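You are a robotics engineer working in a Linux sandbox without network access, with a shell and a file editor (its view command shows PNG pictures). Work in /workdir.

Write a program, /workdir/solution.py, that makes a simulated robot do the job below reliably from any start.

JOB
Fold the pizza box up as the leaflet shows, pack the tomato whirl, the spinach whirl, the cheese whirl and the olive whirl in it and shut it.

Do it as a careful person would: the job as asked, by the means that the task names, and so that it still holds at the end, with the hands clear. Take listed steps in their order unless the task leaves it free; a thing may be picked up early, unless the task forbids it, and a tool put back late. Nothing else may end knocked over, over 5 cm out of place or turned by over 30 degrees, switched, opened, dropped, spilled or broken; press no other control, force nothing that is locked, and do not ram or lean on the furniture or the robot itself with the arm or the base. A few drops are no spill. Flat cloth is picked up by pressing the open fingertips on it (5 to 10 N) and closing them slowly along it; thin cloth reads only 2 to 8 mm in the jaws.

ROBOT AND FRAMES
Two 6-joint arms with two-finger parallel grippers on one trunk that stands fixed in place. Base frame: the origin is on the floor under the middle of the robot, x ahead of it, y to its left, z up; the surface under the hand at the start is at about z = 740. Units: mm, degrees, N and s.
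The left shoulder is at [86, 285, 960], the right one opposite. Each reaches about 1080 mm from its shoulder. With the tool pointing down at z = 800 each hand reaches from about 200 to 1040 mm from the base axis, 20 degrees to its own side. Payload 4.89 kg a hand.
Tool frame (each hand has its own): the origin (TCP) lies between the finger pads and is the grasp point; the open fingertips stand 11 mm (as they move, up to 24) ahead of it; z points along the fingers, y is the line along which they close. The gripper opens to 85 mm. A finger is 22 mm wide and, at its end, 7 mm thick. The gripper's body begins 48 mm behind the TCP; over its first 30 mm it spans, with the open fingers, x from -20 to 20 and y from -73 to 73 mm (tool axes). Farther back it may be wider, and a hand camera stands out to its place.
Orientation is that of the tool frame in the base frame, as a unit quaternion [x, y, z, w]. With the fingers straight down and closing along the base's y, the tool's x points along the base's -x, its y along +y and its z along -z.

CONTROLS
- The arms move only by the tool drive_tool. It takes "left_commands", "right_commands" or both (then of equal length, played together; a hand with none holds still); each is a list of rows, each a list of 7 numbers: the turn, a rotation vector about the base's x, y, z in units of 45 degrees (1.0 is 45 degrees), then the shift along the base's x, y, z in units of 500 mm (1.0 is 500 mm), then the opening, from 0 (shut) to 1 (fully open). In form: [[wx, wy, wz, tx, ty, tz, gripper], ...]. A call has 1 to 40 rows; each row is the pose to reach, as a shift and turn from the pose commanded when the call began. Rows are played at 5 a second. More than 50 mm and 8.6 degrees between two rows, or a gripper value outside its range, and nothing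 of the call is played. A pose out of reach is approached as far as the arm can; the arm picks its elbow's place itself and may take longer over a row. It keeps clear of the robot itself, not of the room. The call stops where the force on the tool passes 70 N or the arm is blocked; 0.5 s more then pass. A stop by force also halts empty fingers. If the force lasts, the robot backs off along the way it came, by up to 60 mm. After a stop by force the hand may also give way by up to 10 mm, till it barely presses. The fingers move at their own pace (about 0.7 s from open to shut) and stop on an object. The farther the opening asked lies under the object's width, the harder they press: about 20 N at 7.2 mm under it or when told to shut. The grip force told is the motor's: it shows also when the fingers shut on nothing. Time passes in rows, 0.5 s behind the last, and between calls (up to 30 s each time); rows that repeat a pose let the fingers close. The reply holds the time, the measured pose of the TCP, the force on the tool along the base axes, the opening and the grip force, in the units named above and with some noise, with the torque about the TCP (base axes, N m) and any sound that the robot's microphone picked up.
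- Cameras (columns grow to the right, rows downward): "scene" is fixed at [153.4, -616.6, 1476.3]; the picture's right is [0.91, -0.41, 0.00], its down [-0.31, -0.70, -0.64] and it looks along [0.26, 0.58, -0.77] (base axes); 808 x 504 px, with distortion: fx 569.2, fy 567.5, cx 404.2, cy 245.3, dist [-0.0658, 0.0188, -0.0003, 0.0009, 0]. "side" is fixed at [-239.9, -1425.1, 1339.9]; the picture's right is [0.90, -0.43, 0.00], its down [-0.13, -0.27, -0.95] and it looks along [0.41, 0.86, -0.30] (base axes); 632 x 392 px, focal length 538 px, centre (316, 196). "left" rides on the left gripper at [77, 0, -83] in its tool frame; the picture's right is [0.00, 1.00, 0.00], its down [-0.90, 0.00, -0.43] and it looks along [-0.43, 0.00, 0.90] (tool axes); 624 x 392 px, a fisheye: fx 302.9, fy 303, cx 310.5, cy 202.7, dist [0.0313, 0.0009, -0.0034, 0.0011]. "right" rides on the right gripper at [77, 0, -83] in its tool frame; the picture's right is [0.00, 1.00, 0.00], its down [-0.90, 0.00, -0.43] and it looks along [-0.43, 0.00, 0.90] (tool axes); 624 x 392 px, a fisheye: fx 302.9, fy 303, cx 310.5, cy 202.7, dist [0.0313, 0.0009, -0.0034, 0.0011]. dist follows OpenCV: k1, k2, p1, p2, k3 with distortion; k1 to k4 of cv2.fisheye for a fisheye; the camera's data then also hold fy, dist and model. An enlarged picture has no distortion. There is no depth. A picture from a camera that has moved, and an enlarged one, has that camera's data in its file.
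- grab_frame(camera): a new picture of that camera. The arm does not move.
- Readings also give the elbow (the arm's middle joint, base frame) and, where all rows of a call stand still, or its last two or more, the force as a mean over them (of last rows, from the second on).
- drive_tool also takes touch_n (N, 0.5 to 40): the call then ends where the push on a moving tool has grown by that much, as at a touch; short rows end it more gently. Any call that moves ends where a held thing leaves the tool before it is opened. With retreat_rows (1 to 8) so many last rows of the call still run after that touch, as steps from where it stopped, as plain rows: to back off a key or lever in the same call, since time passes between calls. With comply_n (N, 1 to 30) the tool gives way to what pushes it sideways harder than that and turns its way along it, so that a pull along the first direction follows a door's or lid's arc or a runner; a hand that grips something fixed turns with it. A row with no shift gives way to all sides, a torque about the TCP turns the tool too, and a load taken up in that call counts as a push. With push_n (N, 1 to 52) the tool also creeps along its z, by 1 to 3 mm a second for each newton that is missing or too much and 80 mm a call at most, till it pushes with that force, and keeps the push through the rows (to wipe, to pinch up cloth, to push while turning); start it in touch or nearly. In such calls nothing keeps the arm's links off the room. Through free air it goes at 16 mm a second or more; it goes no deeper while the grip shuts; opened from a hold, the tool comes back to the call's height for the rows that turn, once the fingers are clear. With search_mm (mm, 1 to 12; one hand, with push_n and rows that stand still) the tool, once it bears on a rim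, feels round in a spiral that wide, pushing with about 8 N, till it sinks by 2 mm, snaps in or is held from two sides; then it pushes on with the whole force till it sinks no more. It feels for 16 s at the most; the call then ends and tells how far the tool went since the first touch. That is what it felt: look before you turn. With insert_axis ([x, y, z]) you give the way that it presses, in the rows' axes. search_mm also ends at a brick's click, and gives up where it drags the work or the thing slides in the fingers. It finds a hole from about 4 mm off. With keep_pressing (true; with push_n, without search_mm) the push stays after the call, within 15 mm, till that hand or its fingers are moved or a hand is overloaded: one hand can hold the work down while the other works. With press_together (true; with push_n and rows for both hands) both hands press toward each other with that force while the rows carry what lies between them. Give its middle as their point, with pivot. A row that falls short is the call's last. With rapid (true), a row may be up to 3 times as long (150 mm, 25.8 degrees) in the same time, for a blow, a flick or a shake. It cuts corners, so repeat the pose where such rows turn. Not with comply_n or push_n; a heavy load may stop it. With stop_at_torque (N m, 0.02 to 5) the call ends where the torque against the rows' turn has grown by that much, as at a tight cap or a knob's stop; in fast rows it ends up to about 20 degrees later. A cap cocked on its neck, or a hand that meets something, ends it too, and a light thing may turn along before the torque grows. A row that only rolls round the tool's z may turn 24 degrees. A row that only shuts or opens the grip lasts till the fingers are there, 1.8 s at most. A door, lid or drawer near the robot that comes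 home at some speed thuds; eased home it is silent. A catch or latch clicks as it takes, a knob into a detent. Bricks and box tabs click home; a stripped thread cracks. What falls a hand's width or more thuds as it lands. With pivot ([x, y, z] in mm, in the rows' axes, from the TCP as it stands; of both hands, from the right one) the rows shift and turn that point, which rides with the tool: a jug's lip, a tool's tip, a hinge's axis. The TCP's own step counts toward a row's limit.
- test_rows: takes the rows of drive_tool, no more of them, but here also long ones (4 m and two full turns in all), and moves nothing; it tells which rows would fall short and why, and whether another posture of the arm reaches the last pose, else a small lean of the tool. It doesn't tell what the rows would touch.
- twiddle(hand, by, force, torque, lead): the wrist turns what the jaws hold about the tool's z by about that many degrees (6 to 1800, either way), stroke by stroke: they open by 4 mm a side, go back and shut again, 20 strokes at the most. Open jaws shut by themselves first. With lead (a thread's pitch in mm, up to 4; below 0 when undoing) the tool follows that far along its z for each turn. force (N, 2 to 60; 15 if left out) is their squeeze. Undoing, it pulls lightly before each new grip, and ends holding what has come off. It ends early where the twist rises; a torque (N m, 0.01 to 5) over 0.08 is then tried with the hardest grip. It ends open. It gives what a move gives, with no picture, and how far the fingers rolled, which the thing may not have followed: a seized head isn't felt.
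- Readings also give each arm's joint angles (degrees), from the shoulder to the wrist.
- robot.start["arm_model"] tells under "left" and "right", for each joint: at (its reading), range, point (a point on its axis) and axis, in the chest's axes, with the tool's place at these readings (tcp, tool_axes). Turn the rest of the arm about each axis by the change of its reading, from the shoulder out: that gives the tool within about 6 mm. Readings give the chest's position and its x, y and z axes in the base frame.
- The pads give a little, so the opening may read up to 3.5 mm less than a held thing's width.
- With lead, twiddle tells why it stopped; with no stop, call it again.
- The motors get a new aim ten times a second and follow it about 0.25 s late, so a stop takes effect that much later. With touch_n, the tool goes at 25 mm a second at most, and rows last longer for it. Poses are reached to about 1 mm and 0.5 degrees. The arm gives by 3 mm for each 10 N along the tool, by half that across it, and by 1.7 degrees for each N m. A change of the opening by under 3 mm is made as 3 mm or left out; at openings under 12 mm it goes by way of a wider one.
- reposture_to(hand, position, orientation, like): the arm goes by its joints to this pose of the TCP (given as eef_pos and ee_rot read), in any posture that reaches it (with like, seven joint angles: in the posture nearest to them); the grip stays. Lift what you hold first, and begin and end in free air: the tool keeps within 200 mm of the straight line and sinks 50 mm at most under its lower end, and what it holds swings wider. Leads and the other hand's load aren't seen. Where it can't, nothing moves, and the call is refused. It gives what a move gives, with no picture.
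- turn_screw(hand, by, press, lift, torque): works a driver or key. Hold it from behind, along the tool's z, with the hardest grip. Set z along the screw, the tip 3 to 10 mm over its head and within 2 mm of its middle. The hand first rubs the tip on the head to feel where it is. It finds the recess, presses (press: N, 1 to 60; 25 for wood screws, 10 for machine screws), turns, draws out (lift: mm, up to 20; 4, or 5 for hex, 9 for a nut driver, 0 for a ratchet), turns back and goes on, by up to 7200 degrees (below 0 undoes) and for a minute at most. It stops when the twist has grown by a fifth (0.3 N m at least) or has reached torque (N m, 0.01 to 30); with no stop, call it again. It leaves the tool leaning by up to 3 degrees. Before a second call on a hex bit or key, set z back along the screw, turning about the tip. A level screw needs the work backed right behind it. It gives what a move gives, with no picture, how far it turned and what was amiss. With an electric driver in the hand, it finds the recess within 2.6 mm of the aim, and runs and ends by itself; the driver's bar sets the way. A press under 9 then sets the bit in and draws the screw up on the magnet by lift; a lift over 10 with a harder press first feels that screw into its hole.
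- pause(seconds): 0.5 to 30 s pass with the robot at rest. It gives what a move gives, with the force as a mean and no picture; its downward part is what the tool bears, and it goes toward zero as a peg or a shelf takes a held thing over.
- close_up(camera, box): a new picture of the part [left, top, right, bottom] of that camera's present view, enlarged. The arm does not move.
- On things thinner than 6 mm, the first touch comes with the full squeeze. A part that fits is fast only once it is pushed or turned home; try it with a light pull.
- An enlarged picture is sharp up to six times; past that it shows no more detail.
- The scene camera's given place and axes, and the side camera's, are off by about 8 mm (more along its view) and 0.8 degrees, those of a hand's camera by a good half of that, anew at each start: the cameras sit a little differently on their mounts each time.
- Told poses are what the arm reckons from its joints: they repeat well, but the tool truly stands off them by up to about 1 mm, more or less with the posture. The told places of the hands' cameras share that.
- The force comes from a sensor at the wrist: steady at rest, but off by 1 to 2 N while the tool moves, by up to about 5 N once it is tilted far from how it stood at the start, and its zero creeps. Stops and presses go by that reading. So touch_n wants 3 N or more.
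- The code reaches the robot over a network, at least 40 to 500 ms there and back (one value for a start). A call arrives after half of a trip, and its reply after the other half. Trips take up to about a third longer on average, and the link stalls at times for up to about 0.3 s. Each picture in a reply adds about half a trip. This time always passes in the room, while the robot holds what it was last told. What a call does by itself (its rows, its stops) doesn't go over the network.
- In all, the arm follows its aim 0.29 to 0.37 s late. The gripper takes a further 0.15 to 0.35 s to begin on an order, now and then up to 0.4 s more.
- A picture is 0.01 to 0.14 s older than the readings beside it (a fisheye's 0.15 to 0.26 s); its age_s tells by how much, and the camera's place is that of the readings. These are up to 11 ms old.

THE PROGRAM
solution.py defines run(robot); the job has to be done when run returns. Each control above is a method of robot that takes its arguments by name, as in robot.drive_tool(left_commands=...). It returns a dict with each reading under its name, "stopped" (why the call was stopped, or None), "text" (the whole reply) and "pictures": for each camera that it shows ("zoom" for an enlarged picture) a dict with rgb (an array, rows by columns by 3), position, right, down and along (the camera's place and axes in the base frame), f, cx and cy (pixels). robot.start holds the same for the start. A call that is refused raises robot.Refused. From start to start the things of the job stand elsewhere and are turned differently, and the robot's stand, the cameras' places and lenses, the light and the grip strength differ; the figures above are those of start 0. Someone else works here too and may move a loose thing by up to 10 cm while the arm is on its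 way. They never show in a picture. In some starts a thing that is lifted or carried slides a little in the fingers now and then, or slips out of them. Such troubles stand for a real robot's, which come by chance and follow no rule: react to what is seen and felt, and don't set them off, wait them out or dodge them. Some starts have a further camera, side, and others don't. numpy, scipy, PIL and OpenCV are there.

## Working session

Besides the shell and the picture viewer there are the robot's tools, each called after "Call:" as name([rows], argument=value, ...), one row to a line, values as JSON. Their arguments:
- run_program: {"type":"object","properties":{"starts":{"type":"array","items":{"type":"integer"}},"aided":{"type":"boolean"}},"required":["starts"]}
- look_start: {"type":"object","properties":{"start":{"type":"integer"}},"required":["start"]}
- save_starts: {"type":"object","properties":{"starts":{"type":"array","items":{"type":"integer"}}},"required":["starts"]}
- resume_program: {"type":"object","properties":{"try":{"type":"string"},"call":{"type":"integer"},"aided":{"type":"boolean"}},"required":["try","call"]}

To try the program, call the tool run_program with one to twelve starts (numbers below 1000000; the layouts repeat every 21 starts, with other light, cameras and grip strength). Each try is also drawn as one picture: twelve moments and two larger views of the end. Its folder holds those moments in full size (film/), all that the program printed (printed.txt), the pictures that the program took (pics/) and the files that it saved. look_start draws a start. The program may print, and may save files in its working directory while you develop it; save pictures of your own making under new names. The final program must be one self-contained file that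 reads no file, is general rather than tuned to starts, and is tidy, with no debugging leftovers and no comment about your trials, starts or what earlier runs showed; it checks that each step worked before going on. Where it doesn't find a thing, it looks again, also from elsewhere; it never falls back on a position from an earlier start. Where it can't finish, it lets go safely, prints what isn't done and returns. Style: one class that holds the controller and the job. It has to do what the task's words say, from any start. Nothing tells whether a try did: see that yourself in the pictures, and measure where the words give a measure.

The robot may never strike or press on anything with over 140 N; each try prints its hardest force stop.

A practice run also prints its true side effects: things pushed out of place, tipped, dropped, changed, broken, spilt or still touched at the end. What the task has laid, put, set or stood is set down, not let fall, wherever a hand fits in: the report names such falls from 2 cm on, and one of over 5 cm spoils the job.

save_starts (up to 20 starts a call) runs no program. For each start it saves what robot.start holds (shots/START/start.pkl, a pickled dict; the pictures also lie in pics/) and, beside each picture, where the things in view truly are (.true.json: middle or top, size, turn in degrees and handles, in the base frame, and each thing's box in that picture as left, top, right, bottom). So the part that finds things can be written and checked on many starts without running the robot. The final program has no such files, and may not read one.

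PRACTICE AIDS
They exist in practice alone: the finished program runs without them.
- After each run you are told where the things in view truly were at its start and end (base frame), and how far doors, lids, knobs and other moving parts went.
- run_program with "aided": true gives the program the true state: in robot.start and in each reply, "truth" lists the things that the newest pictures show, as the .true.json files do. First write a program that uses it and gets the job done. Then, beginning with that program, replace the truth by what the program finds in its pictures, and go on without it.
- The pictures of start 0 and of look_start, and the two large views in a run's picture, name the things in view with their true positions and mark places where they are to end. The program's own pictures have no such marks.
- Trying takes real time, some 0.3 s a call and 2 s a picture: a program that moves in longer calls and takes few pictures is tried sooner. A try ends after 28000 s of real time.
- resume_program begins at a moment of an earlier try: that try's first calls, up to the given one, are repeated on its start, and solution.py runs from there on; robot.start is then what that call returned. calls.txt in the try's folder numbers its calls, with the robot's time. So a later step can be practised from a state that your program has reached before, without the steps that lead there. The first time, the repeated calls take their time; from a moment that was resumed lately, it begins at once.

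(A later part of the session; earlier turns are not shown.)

View /workdir/m.png

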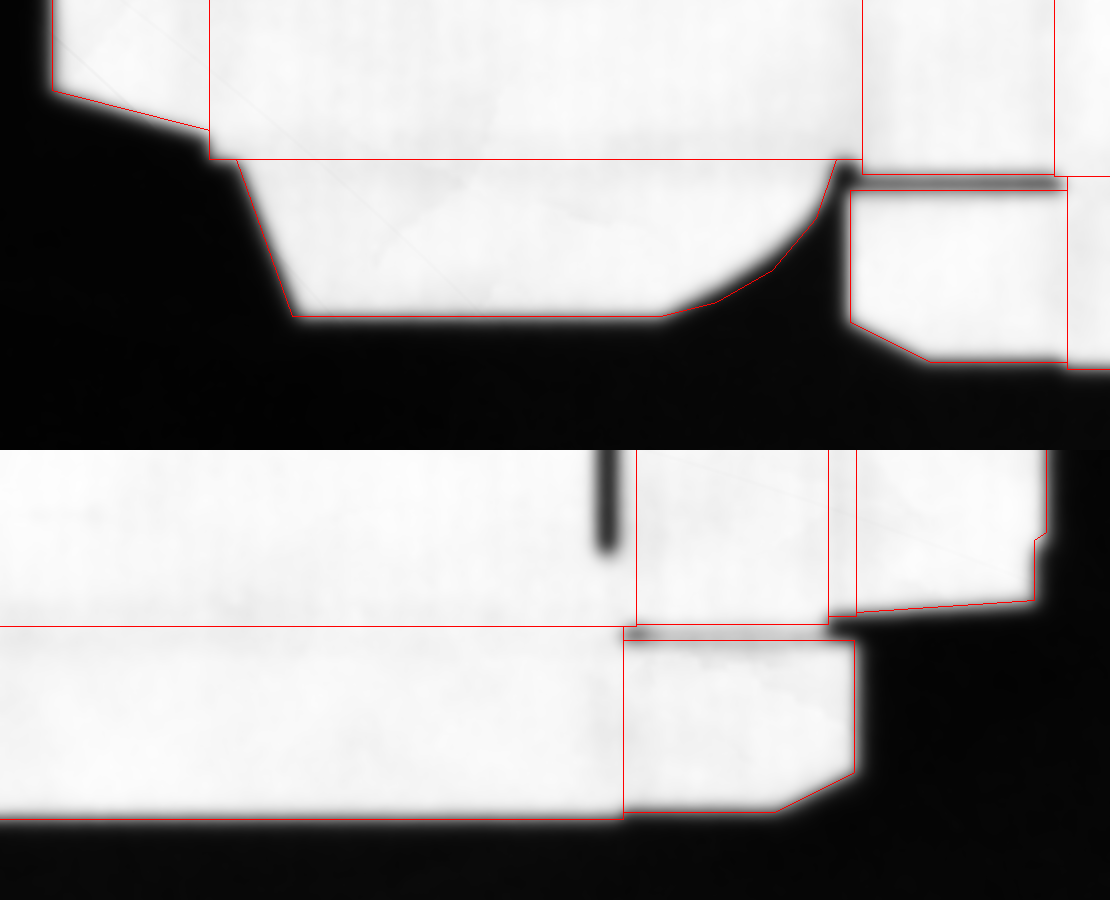

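```bash
cd /workdir; ls; ls src dev runs | head -120
```

```text
dev
last.sh
m.png
m_leaf.png
m_scene0.png
m_scene1.png
mk.sh
pics
r_a.png
r_b.png
r_c.png
runs
shots
solution.py
src
start0
dev:
e1.py
e2.py
e3.py
e4.py
e5.py
e6.py
f1.py
f2.py
f3.py
g1.py
g2.py
g3.py
g4.py
g5.py
g6.py
h1.py
h2.py
h3.py
h4.py
h5.py
lib0.py
lib1.py
lib2.py
mont.py
off.py
offl.py
t1.py
t2.py
t3.py
t4.py
t5.py
vtest0.py

runs:
003_start0
004_start10
005_start1
006_start1
007_start1
008_start1
009_start1
010_start5
011_start5
012_start5
013_start1
013_start5
014_start1
014_start5
015_start1
015_start5
016_start5
017_start5
018_start5
019_start5
021_start5
022_start5
023_start5
024_start5
025_start5
026_start5
027_start5
028_start5
029_start5
030_start5
031_start5
032_start5
033_start5
034_start5
035_start5
036_start5
037_start5
038_start5
039_start5
040_start5

src:
a_head.py
b_class.py
d_vision.py
```

```bash
cd /workdir; cat src/a_head.py src/b_class.py src/d_vision.py
```

```text
"""Folds the pizza box as its leaflet shows, packs the four whirls and shuts the lid.

Lengths are in mm, angles in degrees, forces in N. The box frame has its origin on the table under the
middle of the box's floor: Y runs to the front wall, X to the side far from the robot, Z up.
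"""
from collections import namedtuple
from itertools import permutations, product

import cv2
import numpy as np
from scipy.ndimage import map_coordinates
from scipy.optimize import least_squares
from scipy.spatial.transform import Rotation


def vec(*values):
    return np.array(values, float)


def sin(angle):
    return np.sin(np.radians(angle))


def cos(angle):
    return np.cos(np.radians(angle))


def unit(v):
    return v / (np.linalg.norm(v, axis=-1, keepdims=True) + 1e-9)


def dot(a, b):
    return np.sum(a * b, axis=-1)


def turn(axis, angle):
    return Rotation.from_rotvec(np.radians(angle) * axis).as_matrix()


def turn_between(start, end):
    return Rotation.from_matrix(end @ start.T).as_rotvec()


def mirrored(half):
    return half + [(-x, y) for x, y in reversed(half)]


X, Y, Z = np.eye(3)
TABLE = 740.0

# The blank, lying flat: each panel's parent, its direction from the crease, the crease's distance and its outline.
HALF_CARD = 1.5
SIDE, FRONT, BACK, EAR, WING, LID, FLAP = 81.5, 86.5, 86.5, 83.2, 77.2, 134.4, 297.7
WALL, WING_DEPTH = 48.0, 39.3
Panel = namedtuple('Panel', 'parent outward crease outline')
PANELS = {
    'floor': Panel(None, Y, 0, mirrored([(SIDE, FRONT), (SIDE, -BACK)])),
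    'front wall': Panel('floor', Y, FRONT, mirrored([(81, FRONT), (81, 134.5)])),
    'wall top': Panel('front wall', Y, 134.5, mirrored([(79, 134.5), (79, 141.4)])),
    'inner wall': Panel('wall top', Y, 141.4, mirrored([(78, 141.4), (75, 186), (60, 186), (58, 189), (28, 189),
                                                        (26, 186)])),
    'back wall': Panel('floor', -Y, BACK, mirrored([(81, -BACK), (81, -LID)])),
    'lid': Panel('back wall', -Y, LID, mirrored([(WING, -LID), (WING, -FLAP)])),
    'flap': Panel('lid', -Y, FLAP, mirrored([(70, -FLAP), (60, -337)])),
}
FLANKS = {'far': 1, 'near': -1}
for flank, sign in FLANKS.items():
    for name, parent, outward, crease, outline in (
            ('side', 'floor', sign * X, SIDE, [(SIDE, EAR), (129.8, EAR), (129.8, -EAR), (SIDE, -EAR)]),
            ('front ear', flank + ' side', Y, EAR, [(85, EAR), (85, 141), (118, 141), (128, 121), (128, EAR)]),
            ('back ear', flank + ' side', -Y, EAR, [(85, -EAR), (85, -137.5), (118, -137.5), (128, -117.5), (128, -EAR)]),
            ('wing', 'lid', sign * X, WING, [(WING, -141), (92, -146), (105, -157), (113, -171), (116.5, -185),
                                             (116.5, -277), (WING, -291)])):
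        PANELS[flank + ' ' + name] = Panel(parent, outward, crease, [(sign * x, y) for x, y in outline])

# The arms and their grippers; gripper points are in tool axes, from the TCP.
HANDS = ('left', 'right')
OTHER = {'left': 'right', 'right': 'left'}
END = {'left': 1, 'right': -1}
ARM_BASE = {hand: vec(60, 420 * END[hand], 960) for hand in HANDS}
UPPER_ARM, FOREARM, WRIST_OFFSET, WRIST_LINK, TOOL_LENGTH = 425, 392, 134, 100, 242
JOINT_GIVE = vec(.22, .41, .1, 2.2, 2., 8.) * 1e-6
TIP = 23.9
TIP_CORNERS = np.array([(11 * a, 5.5 * b, TIP) for a in (1, -1) for b in (1, -1)])
FINGER_CORNERS = np.array([(a * x, b * y, TIP - back) for x, y, back in ((11, 5.5, 0), (11, 5.5, 24), (7, 12, 7), (7, 12, 24))
                           for a in (1, -1) for b in (1, -1)])
FINGER_BALLS = np.array([(0, 3, 12, 12), (0, 4, -4, 13), (0, 9, -20, 15), (0, 18, -36, 16)], float)
HAND_BALLS = np.array([(0, 42, -62, 21), (0, -42, -62, 21), (0, 0, -62, 28), (80, 0, -95, 28), (45, 0, -112, 20)]
                      + [(0, 0, z, 42) for z in (-105, -145, -185, -225, -262)], float)

Posture = namedtuple('Posture', 'slack balls pivots hinges')
View = namedtuple('View', 'camera data rgb tint card seen')
CARD_TINT = 0.42


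class Trouble(Exception):
    """A step did not go as planned."""


class PizzaBoxPacker:
    def __init__(self, robot):
        self.robot = robot
        self.reading = robot.start
        self.aimed = {hand: self.pose(hand) for hand in HANDS}
        self.opening = {hand: min(85., self.reading[hand + '_opening']) for hand in HANDS}
        self.state = dict.fromkeys(['x', 'y', 'yaw', 'blur', *PANELS, *product((*HANDS, 'scene'), range(6))], 0.)
        self.grey = {}
        self.rim, self.rim_panel = self.sample_rims()
        self.whirls = {}
        self.packed = {}
        self.table_edge = None

    # ---------------------------------------------------------------- the arms

    def pose(self, hand):
        return (np.array(self.reading[hand + '_eef_pos'], float),
                Rotation.from_quat(self.reading[hand + '_ee_rot']).as_matrix())

    @staticmethod
    def posture(hand, tcp, axes, opening=0.):
        """The elbow-up posture for tool poses: the slack to the arm's limits, balls that cover it, and its joints."""
        base, side, along = ARM_BASE[hand], END[hand], axes[..., 2]
        wrist = tcp - TOOL_LENGTH * along
        dx, dy = wrist[..., 0] - base[0], wrist[..., 1] - base[1]
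        heading = np.arctan2(dy, dx) + side * np.arcsin(np.minimum(1, WRIST_OFFSET / np.hypot(dx, dy)))
        ahead = np.stack([np.cos(heading), np.sin(heading), 0 * heading], -1)
        across = np.cross(Z, ahead)
        link = unit(np.cross(along, across))
        knuckle = wrist - WRIST_LINK * link
        out, up = dot(knuckle - base, ahead), knuckle[..., 2] - base[2]
        span = np.hypot(out, up)
        roll = np.degrees(np.arccos(np.clip(-dot(axes[..., 0], link), -1, 1)))
        slack = np.minimum(np.minimum(UPPER_ARM + FOREARM - 10 - span, out - 120), 3 * (165 - roll))
        if opening is None:
            return Posture(slack, None, None, None)
        lift = np.arctan2(up, out) + np.arccos(np.clip((UPPER_ARM ** 2 + span ** 2 - FOREARM ** 2) / (2 * UPPER_ARM * span), -1, 1))
        elbow = base + UPPER_ARM * (np.cos(lift)[..., None] * ahead + np.sin(lift)[..., None] * Z)
        inward = -side * across
        limbs = ((base + 138 * inward, elbow + 138 * inward, 57, 6), (elbow + 7 * inward, knuckle - 127 * inward, 42, 9),
                 (knuckle - 147 * inward, knuckle, 42, 4), (knuckle - 10 * link, wrist, 42, 3))
        balls = [np.concatenate([a + (b - a) * t, np.full((*span.shape, 1), radius)], -1)
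                 for a, b, radius, count in limbs for t in np.linspace(0, 1, count)]
        finger = FINGER_BALLS + vec(0, opening / 2, -opening ** 2 / 560, 0)
        for ball in np.vstack([HAND_BALLS, finger, finger * vec(1, -1, 1, 1)]):
            balls.append(np.concatenate([tcp + axes @ ball[:3], np.full((*span.shape, 1), ball[3])], -1))
        return Posture(slack, np.stack(balls, -2), (base, base, elbow, knuckle, knuckle, wrist),
                       (Z, across, across, across, link, along))

    # ---------------------------------------------------------------- the box in the pictures

    @staticmethod
    def sample_rims(spacing=5.):
        """Points round every panel of the flat blank, and the panel that each belongs to."""
        points, owners = [], []
        for index, panel in enumerate(PANELS.values()):
            corners = np.array([(x, y, HALF_CARD) for x, y in panel.outline])
            for a, b in zip(corners, np.roll(corners, -1, 0)):
                count = int(np.ceil(np.linalg.norm(b - a) / spacing))
                points += list(np.linspace(a, b, count, endpoint=False))
                owners += [index] * count
        return np.array(points), np.array(owners)

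    @staticmethod
    def panel_frames(state):
        """For each panel, the turn and shift that take it from the flat blank to its place in the base frame."""
        frames = {None: (turn(Z, state['yaw']), vec(state['x'], state['y'], TABLE))}
        for name, panel in PANELS.items():
            axes, shift = frames[panel.parent]
            if state[name]:
                crease = panel.outward * panel.crease + HALF_CARD * Z
                fold = turn(np.cross(panel.outward, Z), state[name])
                axes, shift = axes @ fold, shift + axes @ (crease - fold @ crease)
            frames[name] = axes, shift
        return [np.array(part) for part in zip(*(frames[name] for name in PANELS))]

    def rim_points(self, state):
        """The rim points on the card's two faces."""
        axes, shifts = (part[self.rim_panel] for part in self.panel_frames(state))
        middle = np.einsum('nij,nj->ni', axes, self.rim) + shifts
        return np.stack([middle - HALF_CARD * axes[..., 2], middle + HALF_CARD * axes[..., 2]])

    @staticmethod
    def camera_pose(camera, data, state):
        """A camera's place and axes, corrected for how it sits on its mount."""
        mount = np.array([state[camera, i] for i in range(6)])
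        axes = np.array([data['right'], data['down'], data['along']], float).T
        return data['position'] + axes @ mount[:3], axes @ turn(mount[3:], 1)

    def project(self, view, points, state=None):
        data = view.data
        position, axes = self.camera_pose(view.camera, data, state or self.state)
        x, y, z = np.moveaxis((points - position) @ axes, -1, 0)
        k = data.get('dist', np.zeros(5))
        if data.get('model') == 'fisheye':
            radius = np.hypot(x, y) + 1e-9
            angle = np.minimum(np.arctan2(radius, z), 1.7)
            scale = angle * np.polyval([*k[3::-1], 1], angle ** 2) / radius
            a, b = x * scale, y * scale
        else:
            a, b = np.clip([x, y] / np.maximum(z, 1), -1.5, 1.5)
            square = a * a + b * b
            scale = np.polyval([k[4], k[1], k[0], 1], square)
            a, b = (a * scale + 2 * k[2] * a * b + k[3] * (square + 2 * a * a),
                    b * scale + 2 * k[3] * a * b + k[2] * (square + 2 * b * b))
        return np.stack([data['f'] * a + data['cx'], data.get('fy', data['f']) * b + data['cy']], -1)

    @staticmethod
    def sample(image, pixels, outside=0.):
        return map_coordinates(image, [pixels[..., 1], pixels[..., 0]], order=1, cval=outside)

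    def make_view(self, camera, data):
        """Marks how much like card each pixel's colour is, and which pixels the arms leave free."""
        rgb = cv2.GaussianBlur(data['rgb'].astype(np.float32), (0, 0), .6) + 4
        tint, light = np.log(rgb[..., 0] / rgb[..., 2]), rgb.max(2)
        dark = light < .3 * np.percentile(light, 90)
        tint -= self.grey.setdefault(camera, np.percentile(tint[~dark], 40))
        card = np.clip(tint / CARD_TINT, 0, 1)
        seen = (~dark | (cv2.blur(card, (5, 5)) > .6)).astype(np.uint8)
        view = View(camera, data, rgb, tint, card, seen)
        position, axes = self.camera_pose(camera, data, self.state)
        ring = np.linspace(0, 360, 16, endpoint=False)[:, None]
        for hand in HANDS:
            for *centre, radius in self.posture(hand, *self.pose(hand), self.reading[hand + '_opening']).balls:
                ray = centre - position
                if ray @ axes[:, 2] > radius:
                    right = unit(np.cross(axes[:, 1], ray))
                    circle = centre + (radius + 2) * (cos(ring) * right + sin(ring) * np.cross(unit(ray), right))
                    cv2.fillPoly(seen, [self.project(view, circle).astype(np.int32)], 0)
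        return view._replace(seen=seen.astype(np.float32))

    def look(self, cameras=HANDS):
        views = []
        for camera in cameras:
            reply = self.note(self.robot.grab_frame(camera=camera))
            views.append(self.make_view(camera, reply['pictures'][camera]))
        return views

    def cover(self, view, pixels):
        """The pixels that the box covers, given where its rim points lie in the picture."""
        mask = np.zeros(view.card.shape, np.uint8)
        for face in np.round(pixels * 8).astype(np.int32):
            for outline in np.split(face, np.flatnonzero(np.diff(self.rim_panel)) + 1):
                cv2.fillPoly(mask, [outline], 1, shift=3)
        return mask

    def overlap(self, views, state):
        """How well the box in this state covers the card in the pictures, and nothing else."""
        points = self.rim_points(state)[1:]
        score = 0.
        for view in views:
            mask = self.cover(view, self.project(view, points, state))
            votes = cv2.sumElems(cv2.copyTo((2 * view.card - 1) * view.seen, mask))[0]
            score += votes * (view.data['position'][2] - TABLE) ** 2 / view.data['f'] ** 2
        return score

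    def search(self, views, **choices):
        """Takes the best of all combinations of the choices into the state."""
        trials = [{**self.state, **dict(zip(choices, values))} for values in product(*choices.values())]
        self.state = max(trials, key=lambda state: self.overlap(views, state))

    def find_edges(self, view, points, reach):
        """Pairs the rim points on the box's silhouette with the card's edges, looked for up to reach pixels away."""
        pixels = self.project(view, points)
        mask = self.cover(view, pixels).astype(np.float32)
        ahead, behind = np.roll(pixels[0], -1, 0) - pixels[0], pixels[0] - np.roll(pixels[0], 1, 0)
        straight = np.flatnonzero((dot(unit(ahead), unit(behind)) > .95) & (np.linalg.norm(ahead, axis=1) > 1))
        normal = unit(ahead + behind)[straight] @ [[0, 1], [-1, 0]]
        index, normal = np.tile(straight, 2), np.vstack([normal, -normal])
        face = (dot(pixels[1, index] - pixels[0, index], normal) > 0).astype(int)
        line = lambda offsets: pixels[face, index][:, None] + np.asarray(offsets)[:, None] * normal[:, None]
        free = ((self.sample(mask, line([2, 4, 6])).max(1) < .3)
                & (self.sample(view.seen, line([-5, -2, 2, 5])).min(1) > .9))
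        index, normal, face = index[free], normal[free], face[free]
        offsets = np.arange(-reach - 4, reach + 5)
        card, seen = self.sample(view.card, line(offsets)), self.sample(view.seen, line(offsets))
        windows = np.lib.stride_tricks.sliding_window_view(card, 9, 1)
        steps = windows[..., :4].mean(2) - windows[..., 5:].mean(2)
        steps *= np.lib.stride_tricks.sliding_window_view(seen, 9, 1).min(2) > .9
        best = np.argmax(steps - .15 * np.abs(offsets[4:-4]) / reach, 1)
        rows = np.arange(len(best))
        inside, outside = windows[rows, best, :2].mean(1), windows[rows, best, 7:].mean(1)
        share = (windows[rows, best, 2:7] - outside[:, None]) / np.maximum(inside - outside, .3)[:, None]
        miss = offsets[4:-4][best] + share.sum(1) - 2.5
        return face, index, normal, dot(pixels[face, index], normal) + miss, steps[rows, best] > .55

    def fit(self, views, leeway):
        """Fits the named parts of the state, each within about its leeway, to the card's edges.

        Returns the share of each panel's silhouette that was found, and how exact each fitted value is.
        """
        leeway = {'blur': .5, **leeway}
        names, spread = list(leeway), np.array(list(leeway.values()))
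        before = np.array([self.state[name] for name in names])
        for reach in (14, 10, 7, 5, 4, 3, 3):
            points = self.rim_points(self.state)
            edges = [self.find_edges(view, points, reach) for view in views]

            def misses(state):
                moved = self.rim_points(state)
                return np.concatenate([dot(self.project(view, moved[face, index], state), normal) + state['blur'] - target
                                       for view, (face, index, normal, target, _) in zip(views, edges)])

            miss, found = misses(self.state), np.concatenate([edge[4] for edge in edges])
            slopes = np.array([misses({**self.state, name: self.state[name] + .01}) - miss for name in names]).T / .01
            offset = np.array([self.state[name] for name in names]) - before
            change = np.zeros(len(names))
            for _ in range(4):
                weight = found / (1 + ((miss + slopes @ change) / (reach / 4)) ** 2) / 4
                variance = np.linalg.inv(slopes.T * weight @ slopes + np.diag(spread ** -2.))
                change = -variance @ (slopes.T @ (weight * miss) + offset / spread ** 2)
            self.state.update({name: self.state[name] + step for name, step in zip(names, change)})
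        owner = self.rim_panel[np.concatenate([edge[1] for edge in edges])]
        matched = found & (np.abs(miss) < 2.5)
        support = {name: (matched[owner == i].sum() + .5) / ((owner == i).sum() + 1) for i, name in enumerate(PANELS)}
        support['all'] = matched.sum() / (len(matched) + 10)
        return support, dict(zip(names, np.sqrt(np.diag(variance))))
```

```bash
cd /workdir; cat mk.sh dev/lib2.py dev/g1.py dev/h1.py
```

```text
#!/bin/bash
cat /workdir/dev/lib2.py "$@" > /workdir/solution.py
import numpy as np, cv2, pickle, time
from collections import namedtuple
from scipy.spatial.transform import Rotation as Rot
from PIL import Image
np.set_printoptions(precision=1, suppress=True, linewidth=200)
def V(*a): return np.array(a, float)
def rot(axis, a): return Rot.from_rotvec(np.radians(a) * np.array(axis, float)).as_matrix()
def rx(a): return rot((1, 0, 0), a)
def ry(a): return rot((0, 1, 0), a)
def rz(a): return rot((0, 0, 1), a)
def sd(a): return np.sin(np.radians(a))
def cd(a): return np.cos(np.radians(a))
def rotvec(R): return Rot.from_matrix(R).as_rotvec()
DOWN = np.diag([-1., 1, -1])
TIP = 23.9
JOINTS = [0, 1, 3, 4, 5, 6]
JOINT_GIVE = V(.00022, .00041, .0001, .0022, .002, .008) / 1000
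Way = namedtuple('Way', 'p R grip force at step')
HANDS = ('left', 'right')

def project(c, P):
    d = np.asarray(P, float) - c['position']
    x, y, z = d @ np.array(c['right']), d @ np.array(c['down']), d @ np.array(c['along'])
    k = c.get('dist'); fy = c.get('fy', c['f'])
    if c.get('model') == 'fisheye':
        r = np.hypot(x, y) + 1e-9; t = np.arctan2(r, z); t2 = t * t
        td = t * (1 + t2 * (k[0] + t2 * (k[1] + t2 * (k[2] + t2 * k[3]))))
        a, b = x / r * td, y / r * td
    else:
        a, b = x / z, y / z
        if k is not None:
            r2 = a * a + b * b; m = 1 + r2 * (k[0] + r2 * (k[1] + r2 * k[4]))
            a, b = a * m + 2 * k[2] * a * b + k[3] * (r2 + 2 * a * a), b * m + k[2] * (r2 + 2 * b * b) + 2 * k[3] * a * b
    return np.stack([c['f'] * a + c['cx'], fy * b + c['cy']], -1)

ZERO = {
 'left': ([(0,0,-1),(0,1,0),(0,1,0),(0,-1,0),(1,0,0),(0,1,0)], [(60,420,0),(60,282,0),(60,413,425),(60,413,817),(60,286,817),(160,186,817)], (160,44,817), [[-1,0,0],[0,0,-1],[0,-1,0]]),
 'right': ([(0,0,1),(0,1,0),(0,1,0),(0,-1,0),(-1,0,0),(0,1,0)], [(60,-420,0),(60,-282,0),(60,-413,425),(60,-413,817),(60,-286,817),(160,-186,817)], (160,-44,817), [[-1,0,0],[0,0,1],[0,1,0]])}
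def fk(h, q):
    axes, pts, tcp, R0 = ZERO[h]; R = np.eye(3); t = V(0, 0, 960); A = []; Q = []
    for a, p, qi in zip(axes, pts, q):
        a, p = V(*a), V(*p); A.append(R @ a); Q.append(R @ p + t)
        Ri = rot(a, qi); t = t + R @ (p - Ri @ p); R = R @ Ri
    P = R @ V(*tcp) + t; A = np.array(A); Q = np.array(Q)
    return P, R @ np.array(R0, float), np.vstack([np.cross(A, P - Q).T, A.T]), Q
def ik(h, q, p, R, n=8):
    q = np.array(q, float)
    for _ in range(n):
        P, Rq, J, _ = fk(h, q); S = V(1, 1, 1, 200, 200, 200)
        e = np.r_[p - P, rotvec(R @ Rq.T)] * S; Js = J * S[:, None]
        if np.abs(e).max() < .5: break
        dq = np.degrees(np.linalg.solve(Js.T @ Js + 100 * np.eye(6), Js.T @ e)); q += dq * min(1, 25 / np.abs(dq).max())
    return q

PIV = {'front wall': (0, 86.5), 'back wall': (0, -86.5), 'left side': (81.5, 0), 'right side': (-81.5, 0), 'pizza box': (0, 0)}
class Dev:
    def __init__(s, robot):
        s.robot = robot; s.last = robot.start; s.cmd = {}; s.grip = {}; s.T = {}; s.truth = []; s.show = ['']; s.way = {}
        s.note(robot.start)
        for h in HANDS:
            s.sync(h); s.grip[h] = min(85., s.last[h + '_opening'])
            if s.grip[h] < 2: s.grip[h] = 0
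            f = np.array(s.last[h + '_wrist_force'])
            if np.linalg.norm(f) > 4: s.cmd[h] = s.aim(h, Way(*s.pose(h), None, f, V(0, 0, TIP), 40))
    def note(s, r):
        if 'left_eef_pos' in r: s.last = r
        if r.get('truth'): s.truth = r['truth']
        for t in r.get('truth') or []: s.T[t['name'].replace('pizza box ', '')] = t
        return r
    def pose(s, h): return np.array(s.last[h + '_eef_pos'], float), Rot.from_quat(s.last[h + '_ee_rot']).as_matrix()
    def joints(s, h): return np.array(s.last[h + '_joint angles'])[JOINTS]
    def sync(s, h): s.cmd[h] = s.pose(h)
    def force(s, h): return s.B.T @ np.array(s.last[h + '_wrist_force'])
    def W(s, p): return s.o + s.B @ np.array(p, float)
    def L(s, p): return s.B.T @ (np.array(p, float) - s.o)
    def true_frame(s):
        now = {t['name'].replace('pizza box ', ''): t for t in s.truth}
        a, b = [], []
        for n, q in PIV.items():
            if n in now: a.append(q); b.append(now[n].get('pivot', now[n]['centre'])[:2])
        if not a: print('no truths'); return s.o, s.yaw
        a, b = np.array(a, float), np.array(b, float); am, bm = a.mean(0), b.mean(0)
        H = (a - am).T @ (b - bm); yaw = np.degrees(np.arctan2(H[0, 1] - H[1, 0], H[0, 0] + H[1, 1]))
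        if len(a) < 3: yaw = (s.T['pizza box']['yaw']) % 360 - 180
        return V(*(bm - rz(yaw)[:2, :2] @ am), 740), yaw
    def frame(s): s.o, s.yaw = s.true_frame(); s.B = rz(s.yaw)
    def tool(s, yaw, lx=0, ly=0):
        """Tool axes in the box frame: camera toward yaw; body leaning toward +X by lx, +Y by ly."""
        return ry(lx) @ rx(-ly) @ rz(yaw - 180) @ DOWN
    def P(s, p, R, at=(0, 0, TIP), grip=None, force=None, step=40):
        R = s.B @ R; at = V(*at)
        return Way(s.W(p) - R @ at, R, grip, None if force is None else s.B @ V(*force), at, step)
    def aim(s, h, w):
        if w.force is None: return w.p, w.R
        J = fk(h, ik(h, s.joints(h), w.p, w.R))[2]; f = w.force; z = w.R[:, 2]; m = np.cross(w.R @ w.at, f)
        d = J @ (JOINT_GIVE * (J.T @ np.r_[f, m])) + np.r_[.185 * f + .115 * z * (z @ f), m * 1.84e-5]
        return w.p - d[:3], Rot.from_rotvec(-d[3:]).as_matrix() @ w.R
    def rows(s, ways, turn=8):
        n = max(map(len, ways.values())); seq = {h: [] for h in ways}
        cur = {h: (*s.cmd[h], s.grip[h]) for h in ways}
        for i in range(n):
            new = {}; k = 1
            for h, ws in ways.items():
                w = ws[min(i, len(ws) - 1)]; p, R = s.aim(h, w); new[h] = (p, R, cur[h][2] if w.grip is None else w.grip)
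                k = max(k, np.linalg.norm(p - cur[h][0]) / w.step, np.degrees(np.linalg.norm(rotvec(R @ cur[h][1].T))) / turn)
            k = int(np.ceil(k - 1e-6))
            for h in ways:
                (p0, R0, _), (p1, R1, g) = cur[h], new[h]; rv = rotvec(R1 @ R0.T)
                seq[h] += [(p0 + (p1 - p0) * j / k, Rot.from_rotvec(rv * j / k).as_matrix() @ R0, g) for j in range(1, k + 1)]
            cur = new
        return seq
    def pack(s, seq):
        return {h + '_commands': [[*(rotvec(R @ s.cmd[h][1].T) / (np.pi / 4)).tolist(), *((p - s.cmd[h][0]) / 500).tolist(), float(np.clip(g / 85, 0, 1))] for p, R, g in v] for h, v in seq.items()}
    def go(s, left=None, right=None, turn=8, **kw):
        ways = {h: w for h, w in (('left', left), ('right', right)) if w}
        seq = s.rows(ways, turn)
        for h in ways: s.way[h] = ways[h][-1]
        for k in range(0, len(next(iter(seq.values()))), 40):
            part = {h: v[k:k + 40] for h, v in seq.items()}
            r = s.note(s.robot.drive_tool(**s.pack(part), **kw))
            for h, v in part.items():
                s.cmd[h] = v[-1][:2]; s.grip[h] = v[-1][2]
                if r['stopped'] or 'push_n' in kw or h + ' hand out of reach' in r['text']: s.sync(h)
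            if r['stopped']:
                print('STOPPED', r['stopped'])
                if 'limit' in r['stopped']: s.log('stop'); raise SystemExit
                break
            odd = [l for l in r['text'].split('\n') if l and not l.startswith(('left_', 'right_', 'time_s', 'chest', 'stops so')) and 'joints allow' not in l]
            if odd: print('  >>', ' '.join(odd)[:300])
        return r
    def pic(s, cam, name=None, box=None):
        r = s.note(s.robot.grab_frame(camera=cam) if box is None else s.robot.close_up(camera=cam, box=[int(b) for b in box]))
        return r['pictures']['zoom' if box is not None else cam]
    def zoom(s, cam, p, size):
        c = s.robot.start['pictures'][cam] if cam in ('scene', 'side') and cam in s.robot.start.get('pictures', {}) else s.pic(cam)
        P = s.W(p); u = project(c, np.array([P]))[0]; w = size * c['f'] / np.linalg.norm(P - c['position']) / 2
        H, Wd = c['rgb'].shape[:2]
        return s.pic(cam, None, [max(0, u[0] - w), max(0, u[1] - w * .63), min(Wd, u[0] + w), min(H, u[1] + w * .63)])
    def tip(s, h, at=None):
        p, R = s.pose(h); return s.L(p + R @ (V(*at) if at is not None else s.way[h].at if h in s.way else V(0, 0, TIP)))
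    def log(s, *a, h=HANDS):
        o1, y1 = s.true_frame(); out = [*a]
        for k in (h,) if isinstance(h, str) else h: out += [k[0], s.tip(k), s.force(k)]
        ang = {t['name'][10:].replace('left ', 'L').replace('right ', 'R').replace(' ', ''): t['now'] for t in s.truth if abs(t.get('now', 0)) > .6}
        ang = {k: v for k, v in ang.items() if any(x in k for x in s.show)}
        print(*out, ' '.join('%s=%.0f' % kv for kv in sorted(ang.items())), 'box', s.L(o1)[:2], '%.1f' % (y1 - s.yaw), 't%.0f' % s.last['time_s'])
HULL = np.array([(a * x, b * y, z) for x, y, z in ((11, 5.5, 0), (11, 5.5, -24), (7, 12, -7), (7, 12, -24)) for a in (1, -1) for b in (1, -1)], float)
END = {'left': 1, 'right': -1}
OTHER = {'left': 'right', 'right': 'left'}
class Job(Dev):
    def wait(s, t): s.note(s.robot.pause(seconds=t))
    def upright(s, h, lean=0): return s.tool(90 * END[h], 0, lean * END[h])
    def holder(s, h, z=2.2, push=None, step=40):
        return s.P((0, 62 * END[h], z), s.upright(h, 20), (11, 0, TIP), grip=0, force=push, step=step)
    def hold(s, h):
        w = OTHER[h]
        s.go(**{w: [s.P((0, 110 * END[w], 110), s.upright(w), grip=0)], h: [s.holder(h, 110), s.holder(h, 14), s.holder(h, push=(0, 0, 42), step=8)]})
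    def side(s, h, sg, N=20, top=137):
        o = OTHER[h]; y = 8 * END[h]; R = s.upright(h); at = (0, 5.5 * np.sign(R[0, 1] * -sg), TIP)
        def Q(r, z, f=None, step=40): return s.P((sg * (81.5 + r), y, z), R, at, 0, None if f is None else (sg * f[0], 0, f[1]), step)
        def A(a, r, n, m): return Q(r * cd(a) + 1.5 * sd(a), 1.5 + r * sd(a) - 1.5 * cd(a), (n * cd(a) + m * sd(a), n * sd(a) - m * cd(a)))
        def H(f): return s.holder(o, push=(-sg * f, 0, 42))
        s.go(**{h: [Q(56, 110), Q(56, 8), Q(56, 0, (0, 3), 5)]})
        arc = list(range(5, 81, 5))
        s.go(**{h: [Q(48.3, 0, (0, 3), 5), Q(48.3, 0, (N, 2), 4)] + [A(a, 48.3, N - a / 16, 5.2 * min(1, a / 22)) for a in arc],
                o: [H(0), H(N * .8)] + [H(.8 * (N - a / 16) * cd(a) + 4 * sd(a)) for a in arc]}); s.log('arc')
        s.go(**{h: [A(a, 42, 0, 4) for a in np.linspace(88, top, 7)]}); s.log('over', h=h)
        s.wait(6)
        s.go(**{h: [A(a, 42, 0, 0) for a in np.linspace(top, 75, 6)] + [Q(25, 45), Q(25, 110)], o: [H(0)]}); s.log('free', h=h)
    def ear(s, h, sx, top=138, side=80):
        sy = END[h]; R = s.upright(h)
        u, m, y = V(sx * cd(side), 0, sd(side)), V(-sx * sd(side), 0, cd(side)), V(0, sy, 0)
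        def Q(a, up=0):
            e, n = y * cd(a) + m * sd(a), y * sd(a) - m * cd(a)
            return s.P(V(sx * 81.5, sy * 83.2, 1.5) + np.interp(a, (60, 100), (18, 2)) * u + 38 * e + n * (1.5 + (HULL @ R.T @ -n).max()) + V(0, 0, up), R, grip=0)
        s.go(**{h: [Q(-15, 80), Q(-15)] + [Q(a) for a in np.linspace(0, top, 11)]}); s.log('ear', h=h)
        s.wait(4)
        s.go(**{h: [Q(a) for a in np.linspace(top, 62, 6)] + [Q(62, 80)]}); s.log('free', h=h)
    def edge_lift(s, h, sx, x, r, N, F, top, short):
        """Lifts an end of the blank by friction on its side edge."""
        o = OTHER[h]; sy = END[h]; R = s.tool(180); at = (11 * sx, 0, TIP)
        def Q(a, n=0, up=0, out=0, f=0, step=40):
            rr = r - short * min(1, a / 30)
            t = V(0, sy * sd(a), -cd(a)) * f
            return s.P((sx * (x + out), sy * (86.5 + rr * cd(a)), rr * sd(a) + up), R, at, 0, t + V(sx * n, 0, 3 if a == 0 and up == 0 else 0), step)
        s.go(**{h: [Q(0, up=100, out=8), Q(0, up=8, out=8), Q(0, out=8, step=5)]}); s.log('down', h=h)
        s.go(**{h: [Q(0, step=4), Q(0, N, step=3)], o: [s.holder(o, push=(0, 0, 48)), s.holder(o, push=(-sx * N, 0, 48))]}); s.log('push')
        for a0 in range(0, top, 30):
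            s.go(**{h: [Q(a, N, f=F * min(1, a / 25)) for a in range(a0 + 5, min(top, a0 + 30) + 1, 5)]}); s.log('arc', a0 + 30, h=h)
        s.wait(2)
        s.go(**{h: [Q(a, N, f=F * (a - 55) / 40) for a in range(top - 5, 54, -10)] + [Q(55, out=10), Q(55, out=10, up=50)], o: [s.holder(o, push=(-sx * N, 0, 48))] * 4 + [s.holder(o, push=(0, 0, 42))]}); s.log('free', h=h)
    def lift(s, h): s.go(**{h: [s.holder(h, 110)]})
    def roll(s):
        RL, RR = s.upright('left'), s.upright('right', 28); xl, xr = 35, -35
        def Lp(y, z, f=None, step=40): return s.P((xl, y, z), RL, (-11, 0, TIP), 0, f, step)
        def Rp(y, z, f=None, step=40): return s.P((xr, y, z), RR, (-11, 0, TIP), 0, f, step)
        s.go(left=[Lp(172, 120), Lp(172, 50)] + [Lp(88 + 100 * cd(a), 100 * sd(a) - 14) for a in range(45, 91, 9)]); s.log('up', h='left')
        for y, z in ((76, 85), (64, 80), (54, 72), (58, 68), (62, 66), (60, 62), (56, 57), (53, 53)):
            s.go(left=[Lp(y, z, (0, 4 if z > 75 else 0, 6 if z < 75 else 2), 6)]); s.log('over', y, z, h='left')
        assert s.force('left')[2] < 15
        s.go(right=[s.holder('right', 60), Rp(0, 85), Rp(48, 75), Rp(48, 59, (0, -2, 4), 5)]); s.log('take')
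        s.go(left=[Lp(45, 62), Lp(75, 62), Lp(75, 51, (0, 0, 25), 4)]); s.log('top')
        def B(a, f=6): return Rp(79.6 - 33 * cd(a) - 1.5 * sd(a), 49.5 - 33 * sd(a) + 1.5 * cd(a), (0, -f * sd(a), f * cd(a)))
        for a0 in (0, 30, 60):
            s.go(right=[B(a0 + 10 * k) for k in (0, 1, 2, 3)], left=[Lp(75, 51, (0, 3 + a0 / 20, 25))]); s.log('down', a0 + 30)
        s.go(right=[B(90, 16)._replace(step=2)], left=[Lp(75, 51, (0, 10, 25))]); s.log('home')
        s.wait(2)
        s.go(right=[Rp(50, 20, step=10)], left=[Lp(75, 51, (0, 0, 25))]); s.log('off')
        s.go(right=[Rp(30, 60), s.holder('right', 150)], left=[Lp(75, 70), Lp(100, 150)]); s.log('free'); s.pic('left'); s.pic('right')
def run(robot):
    d = Job(robot); d.frame(); d.show = ['side', 'ear']
    d.hold('right'); d.side('left', 1); d.lift('right'); d.frame()
    d.hold('left'); d.side('right', -1); d.frame()
    d.show = ['side', 'backear']
    d.ear('right', -1); d.ear('right', 1); d.lift('left'); d.frame()
    d.show = ['side', 'frontear']
    d.hold('right'); d.ear('left', 1); d.ear('left', -1); d.frame()
    d.show = ['side', 'front', 'wall']
    d.edge_lift('left', -1, 76, 85, 10, 2.8, 90, 1.5)
    d.frame(); d.roll()
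```

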